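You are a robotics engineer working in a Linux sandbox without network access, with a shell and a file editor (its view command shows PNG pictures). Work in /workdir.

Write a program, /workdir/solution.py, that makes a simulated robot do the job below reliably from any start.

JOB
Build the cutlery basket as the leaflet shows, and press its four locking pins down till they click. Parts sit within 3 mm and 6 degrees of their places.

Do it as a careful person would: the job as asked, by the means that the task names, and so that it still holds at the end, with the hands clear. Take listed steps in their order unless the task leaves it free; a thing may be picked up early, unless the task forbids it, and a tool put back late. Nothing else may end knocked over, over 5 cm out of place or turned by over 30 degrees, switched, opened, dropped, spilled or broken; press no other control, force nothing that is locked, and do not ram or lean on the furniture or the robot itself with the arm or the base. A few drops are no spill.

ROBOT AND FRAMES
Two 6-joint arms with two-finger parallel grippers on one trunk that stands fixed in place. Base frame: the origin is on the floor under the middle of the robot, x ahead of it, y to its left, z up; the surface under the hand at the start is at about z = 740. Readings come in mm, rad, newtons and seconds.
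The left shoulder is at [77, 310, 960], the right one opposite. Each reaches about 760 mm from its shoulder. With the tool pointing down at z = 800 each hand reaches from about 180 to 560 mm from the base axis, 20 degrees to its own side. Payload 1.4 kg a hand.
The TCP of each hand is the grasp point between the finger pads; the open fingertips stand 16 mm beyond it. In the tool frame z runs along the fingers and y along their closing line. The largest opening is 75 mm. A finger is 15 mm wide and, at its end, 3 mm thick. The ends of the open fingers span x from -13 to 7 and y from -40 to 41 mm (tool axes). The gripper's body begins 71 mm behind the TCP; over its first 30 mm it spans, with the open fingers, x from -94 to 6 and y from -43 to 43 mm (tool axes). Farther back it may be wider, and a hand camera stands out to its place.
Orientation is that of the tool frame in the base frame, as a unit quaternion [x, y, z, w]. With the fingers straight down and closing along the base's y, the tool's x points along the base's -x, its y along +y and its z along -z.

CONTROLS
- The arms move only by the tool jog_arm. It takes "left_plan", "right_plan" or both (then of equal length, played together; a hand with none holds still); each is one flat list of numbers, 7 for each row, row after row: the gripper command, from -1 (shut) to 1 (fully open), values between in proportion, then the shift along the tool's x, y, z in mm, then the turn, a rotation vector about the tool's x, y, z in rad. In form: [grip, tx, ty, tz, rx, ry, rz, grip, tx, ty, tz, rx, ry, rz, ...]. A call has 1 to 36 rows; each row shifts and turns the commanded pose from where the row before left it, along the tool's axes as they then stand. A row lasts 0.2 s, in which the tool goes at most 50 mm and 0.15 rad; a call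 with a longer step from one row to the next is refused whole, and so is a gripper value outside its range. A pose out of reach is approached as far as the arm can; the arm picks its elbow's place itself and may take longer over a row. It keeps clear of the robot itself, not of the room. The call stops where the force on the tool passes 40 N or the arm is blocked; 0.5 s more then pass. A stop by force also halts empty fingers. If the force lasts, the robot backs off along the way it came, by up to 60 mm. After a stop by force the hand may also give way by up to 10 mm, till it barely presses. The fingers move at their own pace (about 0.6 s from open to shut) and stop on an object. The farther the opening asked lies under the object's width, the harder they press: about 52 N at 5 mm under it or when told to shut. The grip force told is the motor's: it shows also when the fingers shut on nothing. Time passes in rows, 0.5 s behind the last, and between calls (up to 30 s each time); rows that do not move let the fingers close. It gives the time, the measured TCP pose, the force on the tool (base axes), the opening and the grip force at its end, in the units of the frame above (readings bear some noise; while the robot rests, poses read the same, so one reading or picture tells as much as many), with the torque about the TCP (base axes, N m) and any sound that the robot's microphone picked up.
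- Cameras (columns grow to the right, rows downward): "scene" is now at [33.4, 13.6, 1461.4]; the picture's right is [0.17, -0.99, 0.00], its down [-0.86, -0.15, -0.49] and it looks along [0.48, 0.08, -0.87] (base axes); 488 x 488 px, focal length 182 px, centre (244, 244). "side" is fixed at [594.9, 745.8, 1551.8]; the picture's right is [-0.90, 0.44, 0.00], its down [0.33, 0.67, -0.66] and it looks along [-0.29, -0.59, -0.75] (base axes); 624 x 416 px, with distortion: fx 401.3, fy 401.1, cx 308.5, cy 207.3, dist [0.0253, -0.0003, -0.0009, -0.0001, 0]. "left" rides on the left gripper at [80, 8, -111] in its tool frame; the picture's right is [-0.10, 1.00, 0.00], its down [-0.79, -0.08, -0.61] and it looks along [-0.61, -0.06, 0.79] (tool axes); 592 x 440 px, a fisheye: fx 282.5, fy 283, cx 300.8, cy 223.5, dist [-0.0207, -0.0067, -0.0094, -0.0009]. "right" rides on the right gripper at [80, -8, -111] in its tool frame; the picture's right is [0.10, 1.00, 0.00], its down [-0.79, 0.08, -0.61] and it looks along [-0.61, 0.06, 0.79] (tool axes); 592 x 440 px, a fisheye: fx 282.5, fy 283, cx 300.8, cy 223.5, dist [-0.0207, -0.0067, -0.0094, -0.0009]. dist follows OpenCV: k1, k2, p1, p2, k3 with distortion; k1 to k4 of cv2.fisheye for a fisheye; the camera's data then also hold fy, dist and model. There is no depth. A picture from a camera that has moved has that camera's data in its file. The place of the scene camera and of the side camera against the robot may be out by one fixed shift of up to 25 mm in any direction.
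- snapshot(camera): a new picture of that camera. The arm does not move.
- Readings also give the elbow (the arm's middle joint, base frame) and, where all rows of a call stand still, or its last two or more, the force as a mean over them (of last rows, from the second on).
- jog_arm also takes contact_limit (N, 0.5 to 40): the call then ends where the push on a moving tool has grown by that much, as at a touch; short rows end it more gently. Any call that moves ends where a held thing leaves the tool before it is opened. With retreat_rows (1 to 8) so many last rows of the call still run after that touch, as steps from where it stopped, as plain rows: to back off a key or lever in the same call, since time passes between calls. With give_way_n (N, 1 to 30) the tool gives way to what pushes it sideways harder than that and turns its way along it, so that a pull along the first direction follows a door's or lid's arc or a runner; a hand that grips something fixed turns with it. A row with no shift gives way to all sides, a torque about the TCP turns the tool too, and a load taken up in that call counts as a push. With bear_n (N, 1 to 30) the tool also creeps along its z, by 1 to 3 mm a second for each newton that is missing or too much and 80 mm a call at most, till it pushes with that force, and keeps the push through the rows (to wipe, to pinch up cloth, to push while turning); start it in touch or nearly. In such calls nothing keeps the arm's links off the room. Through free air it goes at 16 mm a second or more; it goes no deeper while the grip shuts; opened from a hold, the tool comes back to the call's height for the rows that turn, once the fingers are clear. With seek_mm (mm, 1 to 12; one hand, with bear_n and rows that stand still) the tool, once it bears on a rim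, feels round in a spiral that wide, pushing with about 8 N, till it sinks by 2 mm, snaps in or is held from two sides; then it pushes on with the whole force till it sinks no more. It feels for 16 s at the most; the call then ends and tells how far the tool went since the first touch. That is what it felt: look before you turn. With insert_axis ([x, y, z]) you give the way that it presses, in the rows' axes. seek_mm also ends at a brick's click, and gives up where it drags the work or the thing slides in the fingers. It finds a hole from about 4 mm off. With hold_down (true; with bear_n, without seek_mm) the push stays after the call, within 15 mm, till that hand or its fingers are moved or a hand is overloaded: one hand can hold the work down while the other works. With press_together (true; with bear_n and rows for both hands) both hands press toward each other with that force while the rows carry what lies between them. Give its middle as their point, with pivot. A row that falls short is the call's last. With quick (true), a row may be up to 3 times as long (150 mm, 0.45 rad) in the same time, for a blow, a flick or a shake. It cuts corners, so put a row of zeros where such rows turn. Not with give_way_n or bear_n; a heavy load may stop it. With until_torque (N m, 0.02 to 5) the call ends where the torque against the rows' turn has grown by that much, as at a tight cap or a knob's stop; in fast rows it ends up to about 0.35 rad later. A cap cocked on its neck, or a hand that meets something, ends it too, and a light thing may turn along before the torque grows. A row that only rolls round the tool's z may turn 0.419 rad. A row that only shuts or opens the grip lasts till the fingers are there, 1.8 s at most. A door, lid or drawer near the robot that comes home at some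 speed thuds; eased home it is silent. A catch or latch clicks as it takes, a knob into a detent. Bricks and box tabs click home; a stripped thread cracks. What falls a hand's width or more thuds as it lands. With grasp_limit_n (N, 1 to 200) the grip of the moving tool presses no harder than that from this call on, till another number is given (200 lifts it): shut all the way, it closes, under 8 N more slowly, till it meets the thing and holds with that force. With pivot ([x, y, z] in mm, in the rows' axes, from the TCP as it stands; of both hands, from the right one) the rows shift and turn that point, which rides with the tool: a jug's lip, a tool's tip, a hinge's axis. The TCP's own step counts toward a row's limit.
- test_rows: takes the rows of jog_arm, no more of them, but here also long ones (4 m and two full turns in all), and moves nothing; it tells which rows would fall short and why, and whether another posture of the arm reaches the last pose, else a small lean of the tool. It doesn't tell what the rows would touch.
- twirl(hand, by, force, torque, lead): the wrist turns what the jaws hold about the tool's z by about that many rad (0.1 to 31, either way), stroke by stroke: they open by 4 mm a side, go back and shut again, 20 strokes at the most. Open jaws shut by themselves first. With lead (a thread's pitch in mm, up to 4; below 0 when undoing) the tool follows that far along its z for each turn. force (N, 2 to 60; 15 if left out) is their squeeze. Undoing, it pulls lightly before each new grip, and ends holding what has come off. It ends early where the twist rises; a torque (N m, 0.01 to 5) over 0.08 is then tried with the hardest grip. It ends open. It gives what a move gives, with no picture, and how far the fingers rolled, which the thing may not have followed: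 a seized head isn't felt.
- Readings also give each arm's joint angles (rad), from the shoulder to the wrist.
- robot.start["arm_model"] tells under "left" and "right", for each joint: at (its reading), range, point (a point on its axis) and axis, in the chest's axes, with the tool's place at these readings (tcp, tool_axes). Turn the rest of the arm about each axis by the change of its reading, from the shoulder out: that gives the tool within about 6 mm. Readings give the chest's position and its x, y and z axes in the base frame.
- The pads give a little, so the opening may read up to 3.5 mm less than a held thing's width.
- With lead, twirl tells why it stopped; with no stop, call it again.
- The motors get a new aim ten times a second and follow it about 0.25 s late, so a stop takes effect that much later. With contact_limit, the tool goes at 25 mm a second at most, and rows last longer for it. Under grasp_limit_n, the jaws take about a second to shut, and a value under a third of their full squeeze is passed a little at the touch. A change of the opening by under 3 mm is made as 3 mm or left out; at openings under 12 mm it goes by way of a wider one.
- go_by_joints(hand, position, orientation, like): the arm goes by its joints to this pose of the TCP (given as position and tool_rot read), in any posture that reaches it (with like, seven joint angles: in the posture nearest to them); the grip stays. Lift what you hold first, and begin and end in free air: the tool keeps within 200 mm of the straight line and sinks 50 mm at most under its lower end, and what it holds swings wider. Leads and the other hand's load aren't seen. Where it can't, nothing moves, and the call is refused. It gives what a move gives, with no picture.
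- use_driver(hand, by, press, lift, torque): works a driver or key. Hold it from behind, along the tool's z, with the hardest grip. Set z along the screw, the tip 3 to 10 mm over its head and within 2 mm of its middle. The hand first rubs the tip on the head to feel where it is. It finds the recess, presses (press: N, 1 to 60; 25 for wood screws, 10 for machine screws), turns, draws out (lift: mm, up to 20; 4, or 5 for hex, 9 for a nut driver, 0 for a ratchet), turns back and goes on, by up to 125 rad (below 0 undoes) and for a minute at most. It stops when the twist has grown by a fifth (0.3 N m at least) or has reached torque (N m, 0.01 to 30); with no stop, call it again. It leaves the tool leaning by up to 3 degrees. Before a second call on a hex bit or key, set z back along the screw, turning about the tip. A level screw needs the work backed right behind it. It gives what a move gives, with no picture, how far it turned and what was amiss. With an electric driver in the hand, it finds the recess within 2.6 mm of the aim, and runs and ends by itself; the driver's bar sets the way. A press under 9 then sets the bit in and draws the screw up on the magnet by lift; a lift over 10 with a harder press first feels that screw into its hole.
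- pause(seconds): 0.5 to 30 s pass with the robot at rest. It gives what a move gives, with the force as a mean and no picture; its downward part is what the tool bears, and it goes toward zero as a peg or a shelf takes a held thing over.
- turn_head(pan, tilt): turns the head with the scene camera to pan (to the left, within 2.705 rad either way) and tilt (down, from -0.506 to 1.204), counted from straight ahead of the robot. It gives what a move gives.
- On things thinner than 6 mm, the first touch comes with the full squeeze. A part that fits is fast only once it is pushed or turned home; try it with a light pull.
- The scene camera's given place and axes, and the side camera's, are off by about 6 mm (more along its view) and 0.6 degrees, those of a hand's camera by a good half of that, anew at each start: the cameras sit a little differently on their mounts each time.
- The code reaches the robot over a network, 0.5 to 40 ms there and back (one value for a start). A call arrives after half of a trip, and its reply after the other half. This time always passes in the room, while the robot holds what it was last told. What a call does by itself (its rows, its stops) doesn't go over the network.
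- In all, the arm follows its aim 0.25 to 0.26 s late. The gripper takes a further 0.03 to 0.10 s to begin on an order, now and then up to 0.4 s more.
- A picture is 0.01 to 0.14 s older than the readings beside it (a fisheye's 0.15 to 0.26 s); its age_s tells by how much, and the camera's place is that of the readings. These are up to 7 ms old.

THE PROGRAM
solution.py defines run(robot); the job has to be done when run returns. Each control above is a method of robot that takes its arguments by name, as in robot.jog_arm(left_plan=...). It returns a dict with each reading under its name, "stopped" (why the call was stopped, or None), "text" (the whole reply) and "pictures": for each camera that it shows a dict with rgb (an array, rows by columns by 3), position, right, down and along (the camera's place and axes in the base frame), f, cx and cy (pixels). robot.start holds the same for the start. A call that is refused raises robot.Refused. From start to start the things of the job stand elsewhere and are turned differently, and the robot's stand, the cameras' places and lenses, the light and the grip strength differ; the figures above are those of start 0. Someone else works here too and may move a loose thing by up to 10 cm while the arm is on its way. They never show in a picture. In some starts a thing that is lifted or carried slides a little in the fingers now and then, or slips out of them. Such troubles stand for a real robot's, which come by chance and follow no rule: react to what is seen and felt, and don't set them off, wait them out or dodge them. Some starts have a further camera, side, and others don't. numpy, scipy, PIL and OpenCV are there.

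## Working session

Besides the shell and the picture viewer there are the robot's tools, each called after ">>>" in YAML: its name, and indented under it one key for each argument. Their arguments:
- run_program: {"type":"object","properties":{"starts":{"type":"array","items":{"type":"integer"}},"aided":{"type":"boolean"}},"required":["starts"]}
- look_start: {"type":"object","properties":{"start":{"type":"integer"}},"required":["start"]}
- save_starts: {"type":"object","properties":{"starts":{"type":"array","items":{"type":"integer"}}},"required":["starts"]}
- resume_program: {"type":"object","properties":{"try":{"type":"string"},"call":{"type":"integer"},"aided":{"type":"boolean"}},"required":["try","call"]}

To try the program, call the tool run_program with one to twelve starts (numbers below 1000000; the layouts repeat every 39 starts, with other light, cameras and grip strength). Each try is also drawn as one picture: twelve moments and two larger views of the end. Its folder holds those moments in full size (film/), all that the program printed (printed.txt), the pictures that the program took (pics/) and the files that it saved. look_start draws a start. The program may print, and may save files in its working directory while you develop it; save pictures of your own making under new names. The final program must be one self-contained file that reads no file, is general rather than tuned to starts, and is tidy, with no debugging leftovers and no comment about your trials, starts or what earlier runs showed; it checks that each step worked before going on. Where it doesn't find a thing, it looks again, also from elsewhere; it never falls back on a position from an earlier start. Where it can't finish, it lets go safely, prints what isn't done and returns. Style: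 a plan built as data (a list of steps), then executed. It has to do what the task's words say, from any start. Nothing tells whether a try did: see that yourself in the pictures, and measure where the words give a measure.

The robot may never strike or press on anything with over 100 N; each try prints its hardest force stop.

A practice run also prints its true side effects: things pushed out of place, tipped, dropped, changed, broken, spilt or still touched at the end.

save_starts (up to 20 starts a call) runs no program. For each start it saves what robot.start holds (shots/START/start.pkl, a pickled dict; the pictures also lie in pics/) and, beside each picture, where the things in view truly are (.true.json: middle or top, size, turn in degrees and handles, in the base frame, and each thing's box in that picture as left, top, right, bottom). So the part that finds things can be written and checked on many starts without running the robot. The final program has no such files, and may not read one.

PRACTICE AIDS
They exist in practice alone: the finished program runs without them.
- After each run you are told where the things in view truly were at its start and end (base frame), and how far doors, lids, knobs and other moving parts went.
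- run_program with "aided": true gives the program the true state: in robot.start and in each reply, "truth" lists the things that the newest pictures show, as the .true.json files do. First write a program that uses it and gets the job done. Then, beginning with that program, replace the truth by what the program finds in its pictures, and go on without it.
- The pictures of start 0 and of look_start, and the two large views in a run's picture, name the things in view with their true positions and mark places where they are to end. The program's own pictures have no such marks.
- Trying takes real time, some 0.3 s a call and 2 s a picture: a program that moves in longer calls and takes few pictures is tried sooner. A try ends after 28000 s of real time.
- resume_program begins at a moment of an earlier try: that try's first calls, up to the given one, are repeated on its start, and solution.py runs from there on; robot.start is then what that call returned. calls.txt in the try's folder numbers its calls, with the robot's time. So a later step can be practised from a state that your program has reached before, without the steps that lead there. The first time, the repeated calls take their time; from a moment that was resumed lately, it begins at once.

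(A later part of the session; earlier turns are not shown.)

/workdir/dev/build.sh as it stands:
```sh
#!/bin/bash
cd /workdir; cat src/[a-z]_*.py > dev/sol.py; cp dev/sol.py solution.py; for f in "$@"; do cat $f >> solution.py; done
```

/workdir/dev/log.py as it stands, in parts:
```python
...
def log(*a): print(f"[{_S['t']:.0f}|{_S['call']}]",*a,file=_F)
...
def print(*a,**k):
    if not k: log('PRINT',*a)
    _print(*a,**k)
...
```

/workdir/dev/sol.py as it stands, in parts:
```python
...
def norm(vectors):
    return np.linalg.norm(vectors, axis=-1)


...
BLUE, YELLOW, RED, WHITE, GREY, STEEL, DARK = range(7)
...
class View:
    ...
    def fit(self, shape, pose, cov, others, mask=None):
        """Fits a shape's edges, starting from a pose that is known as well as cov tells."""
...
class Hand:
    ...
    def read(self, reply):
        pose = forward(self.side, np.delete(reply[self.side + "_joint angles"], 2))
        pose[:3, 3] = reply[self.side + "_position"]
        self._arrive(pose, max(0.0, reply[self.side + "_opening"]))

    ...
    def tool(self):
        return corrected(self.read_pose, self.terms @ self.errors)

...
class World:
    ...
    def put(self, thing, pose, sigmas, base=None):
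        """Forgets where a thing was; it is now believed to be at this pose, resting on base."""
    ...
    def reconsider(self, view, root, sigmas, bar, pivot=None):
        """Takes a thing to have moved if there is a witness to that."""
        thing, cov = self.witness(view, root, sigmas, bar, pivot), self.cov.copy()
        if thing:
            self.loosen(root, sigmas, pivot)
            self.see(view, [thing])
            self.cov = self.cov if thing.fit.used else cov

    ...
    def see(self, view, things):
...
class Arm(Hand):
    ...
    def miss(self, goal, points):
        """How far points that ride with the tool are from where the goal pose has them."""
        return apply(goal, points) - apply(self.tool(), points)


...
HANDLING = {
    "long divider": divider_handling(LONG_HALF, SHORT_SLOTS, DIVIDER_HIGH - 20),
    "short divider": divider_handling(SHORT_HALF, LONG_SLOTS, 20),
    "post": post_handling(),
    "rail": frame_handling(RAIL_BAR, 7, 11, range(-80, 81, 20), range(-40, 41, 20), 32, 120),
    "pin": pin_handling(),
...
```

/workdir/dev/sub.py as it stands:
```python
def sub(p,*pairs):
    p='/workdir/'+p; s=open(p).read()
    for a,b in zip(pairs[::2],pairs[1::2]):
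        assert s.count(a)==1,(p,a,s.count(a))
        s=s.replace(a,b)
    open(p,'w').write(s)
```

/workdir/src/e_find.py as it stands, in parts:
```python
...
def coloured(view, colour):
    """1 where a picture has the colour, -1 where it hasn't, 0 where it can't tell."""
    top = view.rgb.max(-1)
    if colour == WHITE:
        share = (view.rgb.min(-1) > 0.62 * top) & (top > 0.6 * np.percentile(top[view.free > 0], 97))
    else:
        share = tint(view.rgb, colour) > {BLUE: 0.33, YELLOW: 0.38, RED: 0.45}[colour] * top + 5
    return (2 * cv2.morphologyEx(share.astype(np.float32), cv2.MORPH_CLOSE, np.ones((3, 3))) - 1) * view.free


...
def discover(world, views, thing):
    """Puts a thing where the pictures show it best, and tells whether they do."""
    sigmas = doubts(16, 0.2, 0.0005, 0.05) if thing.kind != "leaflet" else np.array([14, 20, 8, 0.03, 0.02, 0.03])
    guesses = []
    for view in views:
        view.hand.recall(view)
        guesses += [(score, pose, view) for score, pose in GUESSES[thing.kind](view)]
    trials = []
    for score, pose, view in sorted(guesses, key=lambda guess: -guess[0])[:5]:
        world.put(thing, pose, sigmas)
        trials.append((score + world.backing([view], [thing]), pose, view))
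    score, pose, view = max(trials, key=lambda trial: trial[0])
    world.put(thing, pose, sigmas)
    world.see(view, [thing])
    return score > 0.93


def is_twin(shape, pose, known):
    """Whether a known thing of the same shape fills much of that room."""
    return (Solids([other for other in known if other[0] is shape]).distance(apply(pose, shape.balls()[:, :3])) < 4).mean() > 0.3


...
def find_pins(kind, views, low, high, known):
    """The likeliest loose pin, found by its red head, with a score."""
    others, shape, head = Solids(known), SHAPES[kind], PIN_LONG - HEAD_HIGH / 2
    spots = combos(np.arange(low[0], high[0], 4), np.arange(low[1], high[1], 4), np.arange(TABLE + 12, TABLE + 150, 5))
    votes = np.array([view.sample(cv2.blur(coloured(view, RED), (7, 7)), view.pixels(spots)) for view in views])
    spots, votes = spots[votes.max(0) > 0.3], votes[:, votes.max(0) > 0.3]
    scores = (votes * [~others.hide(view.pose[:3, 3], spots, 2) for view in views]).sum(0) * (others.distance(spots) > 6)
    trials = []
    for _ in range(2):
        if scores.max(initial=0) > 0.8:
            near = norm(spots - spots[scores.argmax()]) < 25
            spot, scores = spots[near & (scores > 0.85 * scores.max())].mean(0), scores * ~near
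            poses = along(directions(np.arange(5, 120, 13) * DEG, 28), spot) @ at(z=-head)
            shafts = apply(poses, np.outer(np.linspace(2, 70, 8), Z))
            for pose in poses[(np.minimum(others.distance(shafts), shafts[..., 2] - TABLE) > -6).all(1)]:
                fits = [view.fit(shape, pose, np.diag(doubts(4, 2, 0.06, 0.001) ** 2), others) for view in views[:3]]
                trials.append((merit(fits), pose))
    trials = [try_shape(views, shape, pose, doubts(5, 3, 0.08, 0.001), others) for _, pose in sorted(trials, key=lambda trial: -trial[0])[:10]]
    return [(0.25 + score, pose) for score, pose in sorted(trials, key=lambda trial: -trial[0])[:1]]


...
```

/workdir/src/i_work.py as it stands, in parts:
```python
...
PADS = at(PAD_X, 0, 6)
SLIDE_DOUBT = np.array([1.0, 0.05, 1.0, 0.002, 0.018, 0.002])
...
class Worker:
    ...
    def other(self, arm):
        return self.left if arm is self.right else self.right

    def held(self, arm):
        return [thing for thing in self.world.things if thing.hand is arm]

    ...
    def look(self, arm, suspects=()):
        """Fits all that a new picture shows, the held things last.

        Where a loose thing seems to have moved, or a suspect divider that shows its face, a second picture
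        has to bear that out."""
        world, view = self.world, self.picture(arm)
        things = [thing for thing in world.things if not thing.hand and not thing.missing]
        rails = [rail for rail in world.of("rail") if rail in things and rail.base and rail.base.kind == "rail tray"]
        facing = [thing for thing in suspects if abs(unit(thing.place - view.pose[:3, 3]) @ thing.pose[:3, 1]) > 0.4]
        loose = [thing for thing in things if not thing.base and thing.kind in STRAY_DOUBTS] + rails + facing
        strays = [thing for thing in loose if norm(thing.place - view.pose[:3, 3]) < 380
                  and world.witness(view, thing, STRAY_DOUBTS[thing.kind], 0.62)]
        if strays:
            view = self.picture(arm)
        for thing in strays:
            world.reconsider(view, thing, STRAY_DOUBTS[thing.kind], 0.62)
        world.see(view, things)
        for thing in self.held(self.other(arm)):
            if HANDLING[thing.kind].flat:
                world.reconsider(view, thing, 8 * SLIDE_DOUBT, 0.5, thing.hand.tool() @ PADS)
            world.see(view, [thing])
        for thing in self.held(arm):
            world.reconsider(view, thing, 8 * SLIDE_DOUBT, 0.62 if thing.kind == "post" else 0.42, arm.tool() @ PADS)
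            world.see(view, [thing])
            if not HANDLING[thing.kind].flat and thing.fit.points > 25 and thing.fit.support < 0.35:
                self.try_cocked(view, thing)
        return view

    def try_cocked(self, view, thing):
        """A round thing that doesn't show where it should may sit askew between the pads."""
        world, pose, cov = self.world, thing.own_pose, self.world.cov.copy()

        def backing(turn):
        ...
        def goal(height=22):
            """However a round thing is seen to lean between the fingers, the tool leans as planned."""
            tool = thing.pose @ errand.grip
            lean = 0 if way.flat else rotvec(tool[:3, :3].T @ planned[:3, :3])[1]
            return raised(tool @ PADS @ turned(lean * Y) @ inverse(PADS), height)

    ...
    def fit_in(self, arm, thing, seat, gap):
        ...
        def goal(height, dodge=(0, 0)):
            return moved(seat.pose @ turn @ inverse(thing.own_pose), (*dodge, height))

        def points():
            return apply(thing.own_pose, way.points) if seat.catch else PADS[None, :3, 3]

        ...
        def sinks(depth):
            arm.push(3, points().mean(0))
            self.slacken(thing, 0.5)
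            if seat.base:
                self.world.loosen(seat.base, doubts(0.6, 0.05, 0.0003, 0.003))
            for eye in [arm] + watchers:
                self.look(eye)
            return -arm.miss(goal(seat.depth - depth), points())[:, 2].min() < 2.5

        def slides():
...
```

```bash
cd /workdir; cp -r src old/src_b8; cd dev; python3 - <<'E'
from sub import sub
sub('src/e_find.py','{BLUE: 0.33,','{BLUE: 0.25,',
'key=lambda guess: -guess[0])[:5]:\n        world.put(thing, pose, sigmas)','key=lambda guess: -guess[0])[:8]:\n        world.put(thing, pose, sigmas)',
'''    return [(0.25 + score, pose) for score, pose in sorted(trials, key=lambda trial: -trial[0])[:1]]''',
'''    return [(0.25 + score, pose) for score, pose in sorted(trials, key=lambda trial: -trial[0]) if not is_twin(shape, pose, known)][:1]''')
sub('src/i_work.py',
'''        for thing in self.held(self.other(arm)):
            if HANDLING[thing.kind].flat:
                world.reconsider(view, thing, 8 * SLIDE_DOUBT, 0.5, thing.hand.tool() @ PADS)
            world.see(view, [thing])
        for thing in self.held(arm):
            world.reconsider(view, thing, 8 * SLIDE_DOUBT, 0.62 if thing.kind == "post" else 0.42, arm.tool() @ PADS)
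            world.see(view, [thing])
            if not HANDLING[thing.kind].flat and thing.fit.points > 25 and thing.fit.support < 0.35:
                self.try_cocked(view, thing)
        return view
''',
'''        for thing in self.held(self.other(arm)):
            world.reconsider(view, thing, 8 * SLIDE_DOUBT, {"post": 0, "pin": 0.35}.get(thing.kind, 0.5), thing.hand.tool() @ PADS)
            world.see(view, [thing])
        for thing in self.held(arm):
            self.check_grip(view, thing)
        return view

    def check_grip(self, view, thing):
        """Fits a held thing to its own hand's picture, which tells little of how a pin's shiny shaft leans."""
        sigmas = SLIDE_DOUBT * (8, 8, 8, 8, 1.5 if thing.kind == "pin" else 8, 8)
        self.world.reconsider(view, thing, sigmas, 0.62 if thing.kind == "post" else 0.42, thing.hand.tool() @ PADS)
        self.world.see(view, [thing])
        if not HANDLING[thing.kind].flat and thing.fit.points > 25 and thing.fit.support < 0.35:
            self.try_cocked(view, thing)
''',
'''            return -arm.miss(goal(seat.depth - depth), points())[:, 2].min() < 2.5
''',
'''            miss = arm.miss(goal(seat.depth - depth), points())
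            return -miss[:, 2].min() < 2.5 and norm(miss[:, :2]).max() < 11
''')
E
cd ..; dev/build.sh dev/log.py; grep -n "def merit" -A6 src/*.py
cd runs; python3 - <<'E'
import re,glob,numpy as np
# lateral offset at the last 'push 3' before seating
for kind in ('pi','po','ra','lo','sh'):
    out=[]
    for f in glob.glob('02[456]_*/log.txt'):
        L=open(f).read().split('\n')
        for i,l in enumerate(L):
            if ' push 3 ' in l:
                j=i+2 if i+2<len(L) and ' rel ' in L[i+2] else i+1
                if f'{kind}*' in L[j] and ' rel ' in L[j]:
                    v=[np.array(x.split(),float) for x in re.findall(r'\[([^\]]*)\]',L[j].split(' rel ')[1].split(' sd ')[0])]
                    out.append((round(max(np.hypot(*x[:2]) for x in v),1),round(v[0][2]),f[:11],L[j].split(']')[0]))
    print(kind,len(out),sorted(out)[-7:])
E
```

```text
src/c_view.py:83:def merit(fits):
src/c_view.py-84-    """How well some fits bear out a guess, from 0 to 1; a few edge points prove little."""
src/c_view.py-85-    return sum(fit.points * fit.support for fit in fits) / (20 + sum(fit.points for fit in fits))
src/c_view.py-86-
src/c_view.py-87-
src/c_view.py-88-class View:
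src/c_view.py-89-    """A picture from a hand's fisheye camera."""
pi 343 [(np.float64(5.4), 62, '024_start66', '[828|501'), (np.float64(5.4), 63, '025_start39', '[886|538'), (np.float64(5.6), 63, '026_start91', '[835|469'), (np.float64(5.6), 63, '026_start93', '[884|511'), (np.float64(6.2), 59, '025_start85', '[817|454'), (np.float64(8.0), 58, '025_start79', '[1023|574'), (np.float64(9.6), 66, '025_start79', '[1018|568')]
po 291 [(np.float64(5.0), 2, '024_start71', '[707|444'), (np.float64(5.3), 13, '026_start10', '[666|386'), (np.float64(5.5), 13, '025_start82', '[637|348'), (np.float64(5.7), 2, '024_start68', '[232|95'), (np.float64(6.5), 24, '024_start71', '[449|242'), (np.float64(8.6), 14, '025_start84', '[410|227'), (np.float64(12.5), 3, '026_start92', '[273|111')]
ra 37 [(np.float64(2.3), -2, '026_start96', '[809|458'), (np.float64(2.6), 0, '025_start87', '[945|503'), (np.float64(2.8), 0, '025_start81', '[690|392'), (np.float64(3.3), 0, '026_start10', '[874|518'), (np.float64(3.6), 12, '026_start98', '[720|411'), (np.float64(3.9), 7, '024_start68', '[1177|585'), (np.float64(7.4), 11, '026_start93', '[820|467')]
lo 71 [(np.float64(1.4), 48, '026_start91', '[349|172'), (np.float64(1.4), 49, '025_start84', '[579|332'), (np.float64(1.6), 49, '024_start68', '[582|257'), (np.float64(1.7), 48, '025_start83', '[340|157'), (np.float64(1.7), 52, '026_start90', '[421|192'), (np.float64(2.0), 49, '025_start79', '[212|102'), (np.float64(5.1), 52, '025_start39', '[340|179')]
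sh 102 [(np.float64(1.3), 50, '024_start67', '[416|218'), (np.float64(1.3), 50, '024_start69', '[510|249'), (np.float64(1.3), 51, '024_start74', '[338|180'), (np.float64(1.3), 52, '024_start71', '[1024|623'), (np.float64(1.5), 49, '025_start87', '[538|278'), (np.float64(1.6), 48, '026_start10', '[430|220'), (np.float64(1.7), 52, '024_start68', '[855|416')]
```

>>> run_program:
  starts: [102,103,104,105,106,107,108,109,110,111,112,115]
  aided: true

```text
start 102: the program ran to its end; ended at 1178 s after 672 calls; force stops 0; side effects: none; picture: runs/027_start102/film.png
truly, at the start (base frame, mm): cutlery basket middle [464.0, -16.0, 775.0], turned 95.0 degrees; long divider middle [442.0, 287.0, 782.0], turned -1.0 degrees; long divider middle [441.0, 242.0, 782.0], turned -1.0 degrees; short divider middle [445.0, 421.0, 782.0], turned -1.0 degrees; short divider middle [444.0, 376.0, 782.0], turned -1.0 degrees; short divider middle [443.0, 331.0, 782.0], turned -1.0 degrees; top rail middle [435.0, -340.0, 751.0], turned 0.0 degrees; corner post middle [266.0, -304.0, 786.0], turned 66.0 degrees; corner post middle [396.0, -185.0, 781.0], turned 74.0 degrees; corner post middle [460.0, -313.0, 784.0], turned -90.0 degrees; corner post middle [641.0, -325.0, 751.0], turned 86.0 degrees; locking pin middle [360.0, -369.0, 797.0], turned -90.0 degrees; locking pin middle [410.0, -369.0, 797.0], turned -90.0 degrees; locking pin middle [460.0, -369.0, 797.0], turned -90.0 degrees; locking pin middle [511.0, -367.0, 797.0], turned -90.0 degrees; divider tray middle [443.0, 331.0, 752.0], turned -91.0 degrees
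truly, at the end (base frame, mm): cutlery basket middle [364.0, -32.0, 775.0], turned 90.0 degrees; long divider middle [397.0, -32.0, 783.0], turned -90.0 degrees; long divider middle [331.0, -32.0, 783.0], turned -90.0 degrees; short divider middle [363.0, -32.0, 783.0], turned 0.0 degrees; short divider middle [363.0, 35.0, 783.0], turned 0.0 degrees; short divider middle [364.0, -99.0, 783.0], turned 0.0 degrees; top rail middle [364.0, -32.0, 862.0], turned 90.0 degrees; corner post middle [272.0, 93.0, 832.0], turned 52.0 degrees; corner post middle [456.0, -158.0, 832.0], turned -89.0 degrees; corner post middle [455.0, 94.0, 832.0], turned -22.0 degrees; corner post middle [273.0, -158.0, 832.0], turned -172.0 degrees; locking pin middle [274.0, -158.0, 835.0], turned -30.0 degrees; locking pin middle [456.0, -158.0, 835.0], turned -59.0 degrees; locking pin middle [273.0, 94.0, 835.0], turned 0.0 degrees; locking pin middle [455.0, 94.0, 835.0], turned -30.0 degrees; rail tray middle [435.0, -340.0, 762.0], turned -90.0 degrees
The basket is built and its four pins are locked.
1178.3 246 2581

start 103: the program ran to its end; ended at 1203 s after 663 calls; force stops 0; side effects: none; picture: runs/027_start103/film.png
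truly, at the start (base frame, mm): cutlery basket middle [464.0, -55.0, 775.0], turned 18.0 degrees; long divider middle [468.0, 213.0, 782.0], turned -1.0 degrees; long divider middle [468.0, 168.0, 782.0], turned -1.0 degrees; short divider middle [469.0, 348.0, 782.0], turned -1.0 degrees; short divider middle [469.0, 303.0, 782.0], turned -1.0 degrees; short divider middle [469.0, 258.0, 782.0], turned -1.0 degrees; top rail middle [473.0, -402.0, 751.0], turned 4.0 degrees; corner post middle [397.0, -380.0, 784.0], turned -86.0 degrees; corner post middle [447.0, -377.0, 784.0], turned -86.0 degrees; corner post middle [560.0, -225.0, 751.0], turned 12.0 degrees; corner post middle [442.0, -234.0, 751.0], turned -152.0 degrees; locking pin middle [401.0, -436.0, 797.0], turned -86.0 degrees; locking pin middle [451.0, -432.0, 797.0], turned -86.0 degrees; locking pin middle [500.0, -429.0, 797.0], turned -86.0 degrees; locking pin middle [552.0, -424.0, 797.0], turned -86.0 degrees; divider tray middle [469.0, 258.0, 752.0], turned -91.0 degrees
truly, at the end (base frame, mm): cutlery basket middle [394.0, -38.0, 775.0], turned 91.0 degrees; long divider middle [427.0, -37.0, 783.0], turned -89.0 degrees; long divider middle [361.0, -38.0, 783.0], turned -89.0 degrees; short divider middle [394.0, -104.0, 783.0], turned 1.0 degrees; short divider middle [394.0, -37.0, 783.0], turned 1.0 degrees; short divider middle [393.0, 30.0, 783.0], turned 1.0 degrees; top rail middle [394.0, -38.0, 862.0], turned 91.0 degrees; corner post middle [487.0, -162.0, 832.0], turned -74.0 degrees; corner post middle [304.0, -165.0, 832.0], turned -76.0 degrees; corner post middle [484.0, 89.0, 832.0], turned 171.0 degrees; corner post middle [301.0, 87.0, 832.0], turned -82.0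 degrees; locking pin middle [486.0, -163.0, 835.0], turned -44.0 degrees; locking pin middle [304.0, -165.0, 835.0], turned -29.0 degrees; locking pin middle [302.0, 87.0, 835.0], turned 16.0 degrees; locking pin middle [484.0, 89.0, 835.0], turned -30.0 degrees; rail tray middle [473.0, -402.0, 762.0], turned -86.0 degrees
The basket is built and its four pins are locked.
1202.6 247 2557

start 104: the program ran to its end; ended at 1230 s after 727 calls; force stops 0; side effects: none; picture: runs/027_start104/film.png
truly, at the start (base frame, mm): cutlery basket middle [536.0, 44.0, 775.0], turned -89.0 degrees; long divider middle [542.0, 314.0, 782.0], turned -7.0 degrees; long divider middle [537.0, 270.0, 782.0], turned -7.0 degrees; short divider middle [557.0, 449.0, 782.0], turned -7.0 degrees; short divider middle [552.0, 404.0, 782.0], turned -7.0 degrees; short divider middle [547.0, 359.0, 782.0], turned -7.0 degrees; top rail middle [535.0, -290.0, 751.0], turned 0.0 degrees; corner post middle [460.0, -263.0, 784.0], turned -90.0 degrees; corner post middle [510.0, -263.0, 784.0], turned -90.0 degrees; corner post middle [575.0, -125.0, 768.0], turned -120.0 degrees; corner post middle [525.0, -146.0, 775.0], turned 166.0 degrees; locking pin middle [461.0, -319.0, 797.0], turned -90.0 degrees; locking pin middle [510.0, -319.0, 797.0], turned -90.0 degrees; locking pin middle [560.0, -319.0, 797.0], turned -90.0 degrees; locking pin middle [611.0, -317.0, 797.0], turned -90.0 degrees; divider tray middle [547.0, 359.0, 752.0], turned -97.0 degrees
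truly, at the end (base frame, mm): cutlery basket middle [464.0, 0.0, 775.0], turned -91.0 degrees; long divider middle [431.0, 1.0, 783.0], turned -91.0 degrees; long divider middle [497.0, 0.0, 783.0], turned -91.0 degrees; short divider middle [465.0, 67.0, 783.0], turned -1.0 degrees; short divider middle [464.0, 0.0, 783.0], turned -1.0 degrees; short divider middle [463.0, -67.0, 783.0], turned -1.0 degrees; top rail middle [465.0, -1.0, 862.0], turned 89.0 degrees; corner post middle [376.0, 127.0, 832.0], turned -24.0 degrees; corner post middle [553.0, -128.0, 832.0], turned -69.0 degrees; corner post middle [371.0, -125.0, 832.0], turned 171.0 degrees; corner post middle [557.0, 125.0, 832.0], turned -113.0 degrees; locking pin middle [371.0, -125.0, 847.0], turned -46.0 degrees; locking pin middle [557.0, 125.0, 876.0], turned -39.0 degrees; locking pin middle [553.0, -127.0, 842.0], turned -75.0 degrees; locking pin middle [375.0, 127.0, 844.0], turned -16.0 degrees; divider tray middle [547.0, 359.0, 752.0], turned -97.0 degrees
Setback: the fingers don't get round the long divider
Setback: the right arm was stopped in row 7 (right hand): the arm was blocked; the commanded pose is now the measured one
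Setback: the left arm was stopped in row 4 (left hand): the arm was blocked (hand on something outside); the commanded pose is now the measured one
Setback: the left arm was stopped in row 4 (left hand): the arm was blocked (hand on something outside); the commanded pose is now the measured one
Setback: a pin hasn't clicked
Setback: a pin hasn't clicked
Setback: a pin hasn't clicked
Setback: the left arm was stopped in row 4 (left hand): the arm was blocked (hand on something outside); the commanded pose is now the measured one
Setback: a pin hasn't clicked
Not done: press pin 1 of 4 till it clicks; press pin 2 of 4 till it clicks; press pin 3 of 4 till it clicks; press pin 4 of 4 till it clicks; check the basket; take the hands away
1230.2 257 2637

start 105: the program ran to its end; ended at 1073 s after 625 calls; force stops 0; side effects: none; picture: runs/027_start105/film.png
truly, at the start (base frame, mm): cutlery basket middle [462.0, 34.0, 775.0], turned 7.0 degrees; long divider middle [495.0, 318.0, 782.0], turned -1.0 degrees; long divider middle [495.0, 273.0, 782.0], turned -1.0 degrees; short divider middle [496.0, 453.0, 782.0], turned -1.0 degrees; short divider middle [496.0, 408.0, 782.0], turned -1.0 degrees; short divider middle [495.0, 363.0, 782.0], turned -1.0 degrees; top rail middle [491.0, -293.0, 751.0], turned 10.0 degrees; corner post middle [412.0, -281.0, 784.0], turned -80.0 degrees; corner post middle [426.0, -156.0, 775.0], turned -19.0 degrees; corner post middle [510.0, -262.0, 784.0], turned -80.0 degrees; corner post middle [560.0, -253.0, 784.0], turned -80.0 degrees; locking pin middle [423.0, -335.0, 797.0], turned -80.0 degrees; locking pin middle [472.0, -326.0, 797.0], turned -80.0 degrees; locking pin middle [521.0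, -317.0, 797.0], turned -80.0 degrees; locking pin middle [571.0, -306.0, 797.0], turned -80.0 degrees; divider tray middle [495.0, 363.0, 752.0], turned -91.0 degrees
truly, at the end (base frame, mm): cutlery basket middle [405.0, 8.0, 775.0], turned -90.0 degrees; long divider middle [372.0, 8.0, 783.0], turned -90.0 degrees; long divider middle [438.0, 8.0, 783.0], turned -90.0 degrees; short divider middle [405.0, -59.0, 783.0], turned 0.0 degrees; short divider middle [405.0, 8.0, 783.0], turned 0.0 degrees; short divider middle [405.0, 75.0, 783.0], turned 0.0 degrees; top rail middle [405.0, 7.0, 862.0], turned 90.0 degrees; corner post middle [315.0, 134.0, 832.0], turned -92.0 degrees; corner post middle [496.0, -119.0, 832.0], turned -34.0 degrees; corner post middle [497.0, 133.0, 832.0], turned -23.0 degrees; corner post middle [314.0, -118.0, 832.0], turned -123.0 degrees; locking pin middle [315.0, 134.0, 835.0], turned 0.0 degrees; locking pin middle [496.0, -119.0, 835.0], turned -60.0 degrees; locking pin middle [497.0, 133.0, 835.0], turned -30.0 degrees; locking pin middle [314.0, -118.0, 835.0], turned -30.0 degrees; divider tray middle [495.0, 363.0, 752.0], turned -91.0 degrees
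The basket is built and its four pins are locked.
1073.2 234 2408

start 106: the program ran to its end; ended at 1196 s after 671 calls; force stops 0; side effects: none; picture: runs/027_start106/film.png
truly, at the start (base frame, mm): cutlery basket middle [509.0, -43.0, 775.0], turned -84.0 degrees; long divider middle [480.0, 276.0, 782.0], turned -12.0 degrees; long divider middle [471.0, 232.0, 782.0], turned -12.0 degrees; short divider middle [507.0, 408.0, 782.0], turned -12.0 degrees; short divider middle [498.0, 364.0, 782.0], turned -12.0 degrees; short divider middle [489.0, 320.0, 782.0], turned -12.0 degrees; top rail middle [492.0, -360.0, 751.0], turned -4.0 degrees; corner post middle [420.0, -328.0, 784.0], turned -94.0 degrees; corner post middle [328.0, -174.0, 751.0], turned -175.0 degrees; corner post middle [657.0, -427.0, 786.0], turned 52.0 degrees; corner post middle [569.0, -339.0, 784.0], turned -94.0 degrees; locking pin middle [416.0, -384.0, 797.0], turned -94.0 degrees; locking pin middle [466.0, -387.0, 797.0], turned -94.0 degrees; locking pin middle [515.0, -391.0, 797.0], turned -94.0 degrees; locking pin middle [567.0, -393.0, 797.0], turned -94.0 degrees; divider tray middle [489.0, 320.0, 752.0], turned -102.0 degrees
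truly, at the end (base frame, mm): 
Setback: the fingers don't get round the post
Setback: the basket isn't where it was
The basket is built and its four pins are locked.
1196.0 245 2553

start 107: the program ran to its end; ended at 1173 s after 688 calls; force stops 0; side effects: none; picture: runs/027_start107/film.png
truly, at the start (base frame, mm): cutlery basket middle [391.0, 108.0, 775.0], turned 173.0 degrees; long divider middle [358.0, 344.0, 782.0], turned -1.0 degrees; long divider middle [357.0, 299.0, 782.0], turned -1.0 degrees; short divider middle [360.0, 479.0, 782.0], turned -1.0 degrees; short divider middle [360.0, 434.0, 782.0], turned -1.0 degrees; short divider middle [359.0, 389.0, 782.0], turned -1.0 degrees; top rail middle [321.0, -292.0, 751.0], turned 0.0 degrees; corner post middle [246.0, -265.0, 784.0], turned -90.0 degrees; corner post middle [422.0, -119.0, 751.0], turned 158.0 degrees; corner post middle [457.0, -159.0, 786.0], turned -66.0 degrees; corner post middle [528.0, -275.0, 751.0], turned -93.0 degrees; locking pin middle [247.0, -320.0, 797.0], turned -90.0 degrees; locking pin middle [297.0, -321.0, 797.0], turned -90.0 degrees; locking pin middle [346.0, -321.0, 797.0], turned -90.0 degrees; locking pin middle [398.0, -319.0, 797.0], turned -90.0 degrees; rail tray middle [321.0, -292.0, 762.0], turned -90.0 degrees
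truly, at the end (base frame, mm): cutlery basket middle [363.0, 32.0, 775.0], turned 180.0 degrees; long divider middle [363.0, 65.0, 783.0], turned 0.0 degrees; long divider middle [363.0, -1.0, 783.0], turned 0.0 degrees; short divider middle [430.0, 31.0, 783.0], turned -90.0 degrees; short divider middle [296.0, 32.0, 783.0], turned -90.0 degrees; short divider middle [363.0, 32.0, 783.0], turned -90.0 degrees; top rail middle [363.0, 31.0, 862.0], turned 0.0 degrees; corner post middle [236.0, -59.0, 832.0], turned -125.0 degrees; corner post middle [489.0, -60.0, 832.0], turned -130.0 degrees; corner post middle [489.0, 122.0, 832.0], turned 9.0 degrees; corner post middle [237.0, 123.0, 832.0], turned 125.0 degrees; locking pin middle [237.0, -58.0, 835.0], turned -61.0 degrees; locking pin middle [238.0, 124.0, 835.0], turned 29.0 degrees; locking pin middle [489.0, -60.0, 835.0], turned -105.0 degrees; locking pin middle [490.0, 122.0, 836.0], turned -61.0 degrees; divider tray middle [359.0, 389.0, 752.0], turned -91.0 degrees
The basket is built and its four pins are locked.
1173.1 258 2630

start 108: the program ran to its end; ended at 1229 s after 684 calls; force stops 0; side effects: none; picture: runs/027_start108/film.png
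truly, at the start (base frame, mm): cutlery basket middle [530.0, 90.0, 775.0], turned -84.0 degrees; long divider middle [492.0, 379.0, 782.0], turned 5.0 degrees; long divider middle [495.0, 334.0, 782.0], turned 5.0 degrees; short divider middle [480.0, 514.0, 782.0], turned 5.0 degrees; short divider middle [484.0, 469.0, 782.0], turned 5.0 degrees; short divider middle [488.0, 424.0, 782.0], turned 5.0 degrees; top rail middle [497.0, -236.0, 751.0], turned 2.0 degrees; corner post middle [421.0, -212.0, 784.0], turned -88.0 degrees; corner post middle [426.0, -68.0, 751.0], turned -178.0 degrees; corner post middle [576.0, -73.0, 776.0], turned -99.0 degrees; corner post middle [571.0, -207.0, 784.0], turned -88.0 degrees; locking pin middle [424.0, -267.0, 797.0], turned -88.0 degrees; locking pin middle [474.0, -266.0, 797.0], turned -88.0 degrees; locking pin middle [523.0, -264.0, 797.0], turned -88.0 degrees; locking pin middle [575.0, -261.0, 797.0], turned -88.0 degrees; rail tray middle [497.0, -236.0, 762.0], turned -88.0 degrees
truly, at the end (base frame, mm): cutlery basket middle [405.0, 58.0, 775.0], turned -89.0 degrees; long divider middle [372.0, 58.0, 783.0], turned -89.0 degrees; long divider middle [438.0, 59.0, 783.0], turned -89.0 degrees; short divider middle [407.0, -8.0, 783.0], turned 1.0 degrees; short divider middle [406.0, 58.0, 783.0], turned 1.0 degrees; short divider middle [404.0, 126.0, 783.0], turned 1.0 degrees; top rail middle [405.0, 59.0, 862.0], turned 91.0 degrees; corner post middle [494.0, 186.0, 832.0], turned -69.0 degrees; corner post middle [317.0, -69.0, 832.0], turned -168.0 degrees; corner post middle [499.0, -65.0, 832.0], turned 81.0 degrees; corner post middle [311.0, 182.0, 832.0], turned -21.0 degrees; locking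 pin middle [317.0, -69.0, 835.0], turned -44.0 degrees; locking pin middle [312.0, 182.0, 835.0], turned -15.0 degrees; locking pin middle [499.0, -66.0, 836.0], turned -73.0 degrees; locking pin middle [494.0, 186.0, 835.0], turned -59.0 degrees; divider tray middle [488.0, 424.0, 752.0], turned -85.0 degrees
Setback: the short divider isn't where it was
The basket is built and its four pins are locked.
1229.2 249 2591

start 109: the program ran to its end; ended at 1117 s after 654 calls; force stops 0; side effects: none; picture: runs/027_start109/film.png
truly, at the start (base frame, mm): cutlery basket middle [357.0, -19.0, 775.0], turned 91.0 degrees; long divider middle [392.0, 267.0, 782.0], turned -7.0 degrees; long divider middle [387.0, 222.0, 782.0], turned -7.0 degrees; short divider middle [408.0, 401.0, 782.0], turned -7.0 degrees; short divider middle [403.0, 357.0, 782.0], turned -7.0 degrees; short divider middle [397.0, 312.0, 782.0], turned -7.0 degrees; top rail middle [388.0, -344.0, 751.0], turned 1.0 degrees; corner post middle [313.0, -319.0, 784.0], turned -89.0 degrees; corner post middle [363.0, -318.0, 784.0], turned -89.0 degrees; corner post middle [367.0, -265.0, 765.0], turned -129.0 degrees; corner post middle [584.0, -358.0, 751.0], turned 37.0 degrees; locking pin middle [314.0, -374.0, 797.0], turned -89.0 degrees; locking pin middle [364.0, -373.0, 797.0], turned -89.0 degrees; locking pin middle [414.0, -372.0, 797.0], turned -89.0 degrees; locking pin middle [465.0, -370.0, 797.0], turned -89.0 degrees; rail tray middle [388.0, -344.0, 762.0], turned -89.0 degrees
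truly, at the end (base frame, mm): cutlery basket middle [357.0, -19.0, 775.0], turned 91.0 degrees; long divider middle [324.0, -20.0, 783.0], turned -89.0 degrees; long divider middle [390.0, -18.0, 783.0], turned -89.0 degrees; short divider middle [357.0, -19.0, 783.0], turned 1.0 degrees; short divider middle [358.0, -86.0, 783.0], turned 1.0 degrees; short divider middle [355.0, 48.0, 783.0], turned 1.0 degrees; top rail middle [357.0, -19.0, 862.0], turned 91.0 degrees; corner post middle [263.0, 105.0, 832.0], turned -99.0 degrees; corner post middle [268.0, -147.0, 832.0], turned -72.0 degrees; corner post middle [446.0, 108.0, 832.0], turned 124.0 degrees; corner post middle [451.0, -143.0, 832.0], turned 152.0 degrees; locking pin middle [264.0, 105.0, 835.0], turned 17.0 degrees; locking pin middle [268.0, -147.0, 835.0], turned -28.0 degrees; locking pin middle [450.0, -144.0, 835.0], turned -59.0 degrees; locking pin middle [446.0, 108.0, 835.0], turned -28.0 degrees; rail tray middle [388.0, -344.0, 762.0], turned -89.0 degrees
The basket is built and its four pins are locked.
1117.2 250 2624

start 110: the program ran to its end; ended at 1389 s after 797 calls; force stops 0; side effects: none; picture: runs/027_start110/film.png
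truly, at the start (base frame, mm): cutlery basket middle [388.0, 33.0, 775.0], turned 92.0 degrees; long divider middle [446.0, 313.0, 782.0], turned 6.0 degrees; long divider middle [450.0, 268.0, 782.0], turned 6.0 degrees; short divider middle [433.0, 447.0, 782.0], turned 6.0 degrees; short divider middle [437.0, 402.0, 782.0], turned 6.0 degrees; short divider middle [442.0, 357.0, 782.0], turned 6.0 degrees; top rail middle [426.0, -294.0, 751.0], turned 5.0 degrees; corner post middle [349.0, -274.0, 784.0], turned -85.0 degrees; corner post middle [327.0, -153.0, 775.0], turned -134.0 degrees; corner post middle [626.0, -217.0, 758.0], turned 55.0 degrees; corner post middle [629.0, -265.0, 758.0], turned 58.0 degrees; locking pin middle [355.0, -329.0, 797.0], turned -85.0 degrees; locking pin middle [404.0, -325.0, 797.0], turned -85.0 degrees; locking pin middle [453.0, -321.0, 797.0], turned -85.0 degrees; locking pin middle [505.0, -315.0, 797.0], turned -85.0 degrees; divider tray middle [442.0, 357.0, 752.0], turned -84.0 degrees
truly, at the end (base frame, mm): cutlery basket middle [387.0, 32.0, 775.0], turned 92.0 degrees; long divider middle [420.0, 34.0, 783.0], turned -88.0 degrees; long divider middle [354.0, 32.0, 783.0], turned -88.0 degrees; short divider middle [385.0, 100.0, 783.0], turned 2.0 degrees; short divider middle [387.0, 33.0, 783.0], turned 2.0 degrees; short divider middle [389.0, -34.0, 783.0], turned 2.0 degrees; top rail middle [387.0, 32.0, 862.0], turned 92.0 degrees; corner post middle [300.0, -97.0, 832.0], turned -71.0 degrees; corner post middle [482.0, -91.0, 832.0], turned -68.0 degrees; corner post middle [474.0, 161.0, 832.0], turned -53.0 degrees; corner post middle [292.0, 155.0, 832.0], turned -66.0 degrees; locking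 pin middle [300.0, -96.0, 835.0], turned -28.0 degrees; locking pin middle [292.0, 156.0, 835.0], turned 2.0 degrees; locking pin middle [482.0, -91.0, 835.0], turned -58.0 degrees; locking pin middle [474.0, 161.0, 835.0], turned -58.0 degrees; divider tray middle [442.0, 357.0, 752.0], turned -84.0 degrees
The basket is built and its four pins are locked.
1389.2 308 2919

start 111: the program ran to its end; ended at 1057 s after 602 calls; force stops 0; side effects: none; picture: runs/027_start111/film.png
truly, at the start (base frame, mm): cutlery basket middle [395.0, -1.0, 775.0], turned -87.0 degrees; long divider middle [382.0, 308.0, 782.0], turned -7.0 degrees; long divider middle [377.0, 263.0, 782.0], turned -7.0 degrees; short divider middle [398.0, 442.0, 782.0], turned -7.0 degrees; short divider middle [393.0, 397.0, 782.0], turned -7.0 degrees; short divider middle [387.0, 352.0, 782.0], turned -7.0 degrees; top rail middle [383.0, -327.0, 751.0], turned -10.0 degrees; corner post middle [313.0, -287.0, 784.0], turned -100.0 degrees; corner post middle [362.0, -296.0, 784.0], turned -100.0 degrees; corner post middle [412.0, -304.0, 784.0], turned -100.0 degrees; corner post middle [572.0, -310.0, 775.0], turned 77.0 degrees; locking pin middle [306.0, -339.0, 797.0], turned -100.0 degrees; locking pin middle [353.0, -348.0, 797.0], turned -100.0 degrees; locking pin middle [402.0, -359.0, 797.0], turned -100.0 degrees; locking pin middle [453.0, -366.0, 797.0], turned -100.0 degrees; rail tray middle [383.0, -327.0, 762.0], turned -100.0 degrees
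truly, at the end (base frame, mm): cutlery basket middle [350.0, -14.0, 775.0], turned -82.0 degrees; long divider middle [317.0, -19.0, 783.0], turned -82.0 degrees; long divider middle [382.0, -10.0, 783.0], turned -82.0 degrees; short divider middle [340.0, 52.0, 783.0], turned 8.0 degrees; short divider middle [350.0, -14.0, 783.0], turned 8.0 degrees; short divider middle [359.0, -80.0, 783.0], turned 8.0 degrees; top rail middle [349.0, -15.0, 862.0], turned 98.0 degrees; corner post middle [241.0, 97.0, 832.0], turned -109.0 degrees; corner post middle [277.0, -152.0, 832.0], turned -98.0 degrees; corner post middle [422.0, 123.0, 832.0], turned -20.0 degrees; corner post middle [458.0, -126.0, 832.0], turned 161.0 degrees; locking pin middle [242.0, 97.0, 835.0], turned -22.0 degrees; locking pin middle [278.0, -152.0, 835.0], turned -37.0 degrees; locking pin middle [422.0, 123.0, 835.0], turned -37.0 degrees; locking pin middle [458.0, -126.0, 835.0], turned -67.0 degrees; rail tray middle [383.0, -327.0, 762.0], turned -100.0 degrees
The basket is built and its four pins are locked.
1057.0 221 2387

start 112: the program ran to its end; ended at 1375 s after 790 calls; force stops 0; side effects: none; picture: runs/027_start112/film.png
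truly, at the start (base frame, mm): cutlery basket middle [491.0, -58.0, 775.0], turned -93.0 degrees; long divider middle [478.0, 211.0, 782.0], turned -5.0 degrees; long divider middle [474.0, 166.0, 782.0], turned -5.0 degrees; short divider middle [490.0, 346.0, 782.0], turned -5.0 degrees; short divider middle [486.0, 301.0, 782.0], turned -5.0 degrees; short divider middle [482.0, 256.0, 782.0], turned -5.0 degrees; top rail middle [493.0, -379.0, 751.0], turned 1.0 degrees; corner post middle [418.0, -354.0, 784.0], turned -89.0 degrees; corner post middle [364.0, -263.0, 755.0], turned 92.0 degrees; corner post middle [517.0, -351.0, 784.0], turned -89.0 degrees; corner post middle [696.0, -301.0, 759.0], turned -80.0 degrees; locking pin middle [420.0, -409.0, 797.0], turned -89.0 degrees; locking pin middle [469.0, -408.0, 797.0], turned -89.0 degrees; locking pin middle [519.0, -407.0, 797.0], turned -89.0 degrees; locking pin middle [570.0, -404.0, 797.0], turned -89.0 degrees; divider tray middle [482.0, 256.0, 752.0], turned -95.0 degrees
truly, at the end (base frame, mm): cutlery basket middle [409.0, -42.0, 775.0], turned -90.0 degrees; long divider middle [442.0, -41.0, 783.0], turned -90.0 degrees; long divider middle [376.0, -42.0, 783.0], turned -90.0 degrees; short divider middle [408.0, 25.0, 783.0], turned 1.0 degrees; short divider middle [409.0, -41.0, 783.0], turned 0.0 degrees; short divider middle [410.0, -109.0, 783.0], turned 1.0 degrees; top rail middle [409.0, -42.0, 862.0], turned 90.0 degrees; corner post middle [319.0, -169.0, 832.0], turned -89.0 degrees; corner post middle [501.0, -167.0, 832.0], turned 95.0 degrees; corner post middle [500.0, 85.0, 832.0], turned -22.0 degrees; corner post middle [317.0, 84.0, 832.0], turned -8.0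 degrees; locking pin middle [501.0, -167.0, 835.0], turned -59.0 degrees; locking pin middle [319.0, -168.0, 835.0], turned -29.0 degrees; locking pin middle [318.0, 84.0, 835.0], turned -14.0 degrees; locking pin middle [500.0, 85.0, 835.0], turned -29.0 degrees; rail tray middle [493.0, -379.0, 762.0], turned -88.0 degrees
The basket is built and its four pins are locked.
1375.5 322 2957

start 115: the program ran to its end; ended at 1186 s after 660 calls; force stops 0; side effects: none; picture: runs/027_start115/film.png
truly, at the start (base frame, mm): cutlery basket middle [498.0, -62.0, 775.0], turned -82.0 degrees; long divider middle [484.0, 214.0, 782.0], turned -6.0 degrees; long divider middle [480.0, 169.0, 782.0], turned -6.0 degrees; short divider middle [498.0, 348.0, 782.0], turned -6.0 degrees; short divider middle [493.0, 303.0, 782.0], turned -6.0 degrees; short divider middle [489.0, 259.0, 782.0], turned -6.0 degrees; top rail middle [485.0, -390.0, 751.0], turned 0.0 degrees; corner post middle [410.0, -363.0, 784.0], turned -90.0 degrees; corner post middle [393.0, -330.0, 759.0], turned 87.0 degrees; corner post middle [660.0, -248.0, 775.0], turned -148.0 degrees; corner post middle [556.0, -233.0, 751.0], turned -61.0 degrees; locking pin middle [410.0, -419.0, 797.0], turned -90.0 degrees; locking pin middle [460.0, -419.0, 797.0], turned -90.0 degrees; locking pin middle [510.0, -419.0, 797.0], turned -90.0 degrees; locking pin middle [561.0, -417.0, 797.0], turned -90.0 degrees; divider tray middle [489.0, 259.0, 752.0], turned -96.0 degrees
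truly, at the end (base frame, mm): cutlery basket middle [408.0, -31.0, 775.0], turned -90.0 degrees; long divider middle [441.0, -31.0, 783.0], turned -90.0 degrees; long divider middle [375.0, -31.0, 783.0], turned -90.0 degrees; short divider middle [408.0, -98.0, 783.0], turned 0.0 degrees; short divider middle [408.0, -31.0, 783.0], turned 0.0 degrees; short divider middle [409.0, 36.0, 783.0], turned 0.0 degrees; top rail middle [408.0, -31.0, 862.0], turned 90.0 degrees; corner post middle [317.0, 96.0, 832.0], turned -90.0 degrees; corner post middle [500.0, 94.0, 832.0], turned -125.0 degrees; corner post middle [498.0, -158.0, 832.0], turned 163.0 degrees; corner post middle [316.0, -157.0, 832.0], turned -144.0 degrees; locking pin middle [498.0, -158.0, 835.0], turned -45.0 degrees; locking pin middle [318.0, 96.0, 835.0], turned -1.0 degrees; locking pin middle [500.0, 94.0, 835.0], turned -30.0 degrees; locking pin middle [316.0, -156.0, 835.0], turned -46.0 degrees; rail tray middle [485.0, -390.0, 762.0], turned -90.0 degrees
The basket is built and its four pins are locked.
1185.9 242 2612
```

```bash
cd /workdir/runs; L=027_start104/log.txt; grep -E "PRINT|TAKE|FIT|PRESS|stance|TRUEMOVE" $L | cut -c1-190 | tail -45
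```

```text
[532|286] TAKE short divider left cost 2.6 at [560.2 450.2 745.3] tool z [0.26, -0.03, -0.97] phi -15 grip [-16.5   0.   59. ] 24.0 q [-0.3  1.   1.1  0.8  1.4 -0.4]
[555|296] FIT short divider seat [469.2  69.9 744.7] basket
[594|327] TAKE post right cost 2.9 at [ 512.5 -262.7  785.1] tool z [0.49, -0.13, -0.86] phi -30 grip [-3.6  0.  10.2] 42 q [0.1 0.6 1.8 0.3 1.7 0.3]
[618|337] FIT post seat [ 560.6 -123.3  833.3] basket
[645|357] TAKE post right cost 5.2 at [ 561.1 -263.   785.2] tool z [0.74, -0.2, -0.64] phi -50 grip [-3.5  0.  15. ] 42 q [ 0.2  0.7  1.9 -0.2  1.9  0.2]
[660|364] FIT post seat [559.1 128.5 833.7] basket
[682|378] TAKE post right cost 2.9 at [ 461.6 -262.1  785.2] tool z [0.49, -0.13, -0.86] phi -30 grip [-3.6  0.  10.2] 42 q [0.1 0.5 2.  0.1 1.8 0.3]
[698|385] FIT post seat [377.1 128.3 833.6] basket
[719|399] TAKE post right cost 3.2 at [ 611.5 -262.2  785.4] tool z [0.51, -0.01, -0.86] phi -30 grip [-3.6  0.  16.2] 42 q [0.1 1.  1.2 0.5 1.6 0. ]
[738|408] FIT post seat [ 378.1 -123.6  833.5] basket
[760|424] TAKE rail right cost 4.7 at [ 536.7 -289.3  743.7] tool z [0.26, 0.0, -0.97] phi -15 grip [-6.2 97.2 18.5] 32 q [0.2 1.  1.2 0.7 1.6 0.2]
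[776|431] FIT rail seat [468.5   2.2 856.8] basket
[814|462] TAKE pin right cost 2.6 at [ 562.4 -316.4  749.1] tool z [0.65, 0.03, -0.76] phi -40 grip [-6.2  0.  92.7] 40 q [-0.1  0.6  1.7  0.1  1.5 -0. ]
[837|472] FIT pin seat [ 559.9 -123.5  798. ] basket
[883|509]   TRUEMOVE cutlery basket [467.   1. 775.] [464.   0. 775.]
[883|510] TAKE pin right cost 4.7 at [ 511.3 -316.3  749. ] tool z [0.86, 0.01, -0.5] phi -60 grip [-6.7  0.  90.4] 40 q [-0.1  0.4  2.4 -0.6  1.5 -0. ]
[905|518] FIT pin seat [558.6 126.7 798.2] basket
[944|546] PRINT Setback: the right arm was stopped in row 7 (right hand): the arm was blocked; the commanded pose is now the measured one
[947|550] TAKE pin right cost 2.8 at [ 611.6 -317.6  749.1] tool z [0.62, -0.01, -0.78] phi -40 grip [-6.2  0.  92.7] 40 q [-0.   0.8  1.4  0.3  1.6 -0.1]
[969|560] FIT pin seat [375.9 127.6 798.4] basket
[1013|590] TAKE pin right cost 1.9 at [ 461.2 -316.5  749.1] tool z [0.33, 0.03, -0.94] phi -20 grip [-4.9  0.  94.6] 40 q [-0.1  0.5  1.8  0.6  1.5 -0.1]
[1037|598] FIT pin seat [ 373.  -123.9  797.9] basket
[1074|627] PRESS pin [559.  126.  828.4] 39.6
[1074|627]   stance left [0.51, -0.29, -0.81]
[1098|637] PRINT Setback: the left arm was stopped in row 4 (left hand): the arm was blocked (hand on something outside); the commanded pose is now the measured one
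[1103|642] PRESS pin [559.2 125.7 826. ] 37.3
[1103|642]   stance left [0.51, -0.29, -0.81]
[1117|650] PRINT Setback: the left arm was stopped in row 4 (left hand): the arm was blocked (hand on something outside); the commanded pose is now the measured one
[1122|655] PRESS pin [559.4 125.5 826. ] 37.3
[1122|655]   stance left [0.51, -0.29, -0.81]
[1144|668] PRINT Setback: a pin hasn't clicked
[1148|672] PRESS pin [560.  125.1 826.3] 37.6
[1148|672]   stance left [0.51, -0.29, -0.81]
[1165|683] PRINT Setback: a pin hasn't clicked
[1168|687] PRESS pin [560.7 125.  826.3] 37.8
[1168|687]   stance left [0.51, -0.29, -0.81]
[1185|698] PRINT Setback: a pin hasn't clicked
[1189|702] PRESS pin [561.3 125.  826.1] 37.8
[1189|702]   stance left [0.51, -0.29, -0.81]
[1202|710] PRINT Setback: the left arm was stopped in row 4 (left hand): the arm was blocked (hand on something outside); the commanded pose is now the measured one
[1208|715] PRESS pin [561.1 124.7 825.6] 37.3
[1208|715]   stance left [0.51, -0.29, -0.81]
[1225|726] PRINT Setback: a pin hasn't clicked
[1225|726] PRINT Not done: press pin 1 of 4 till it clicks; press pin 2 of 4 till it clicks; press pin 3 of 4 till it clicks; press pin 4 of 4 till it clicks; check the basket; take the hand
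[1230|727] PRINT 1230.2 257 2637
```

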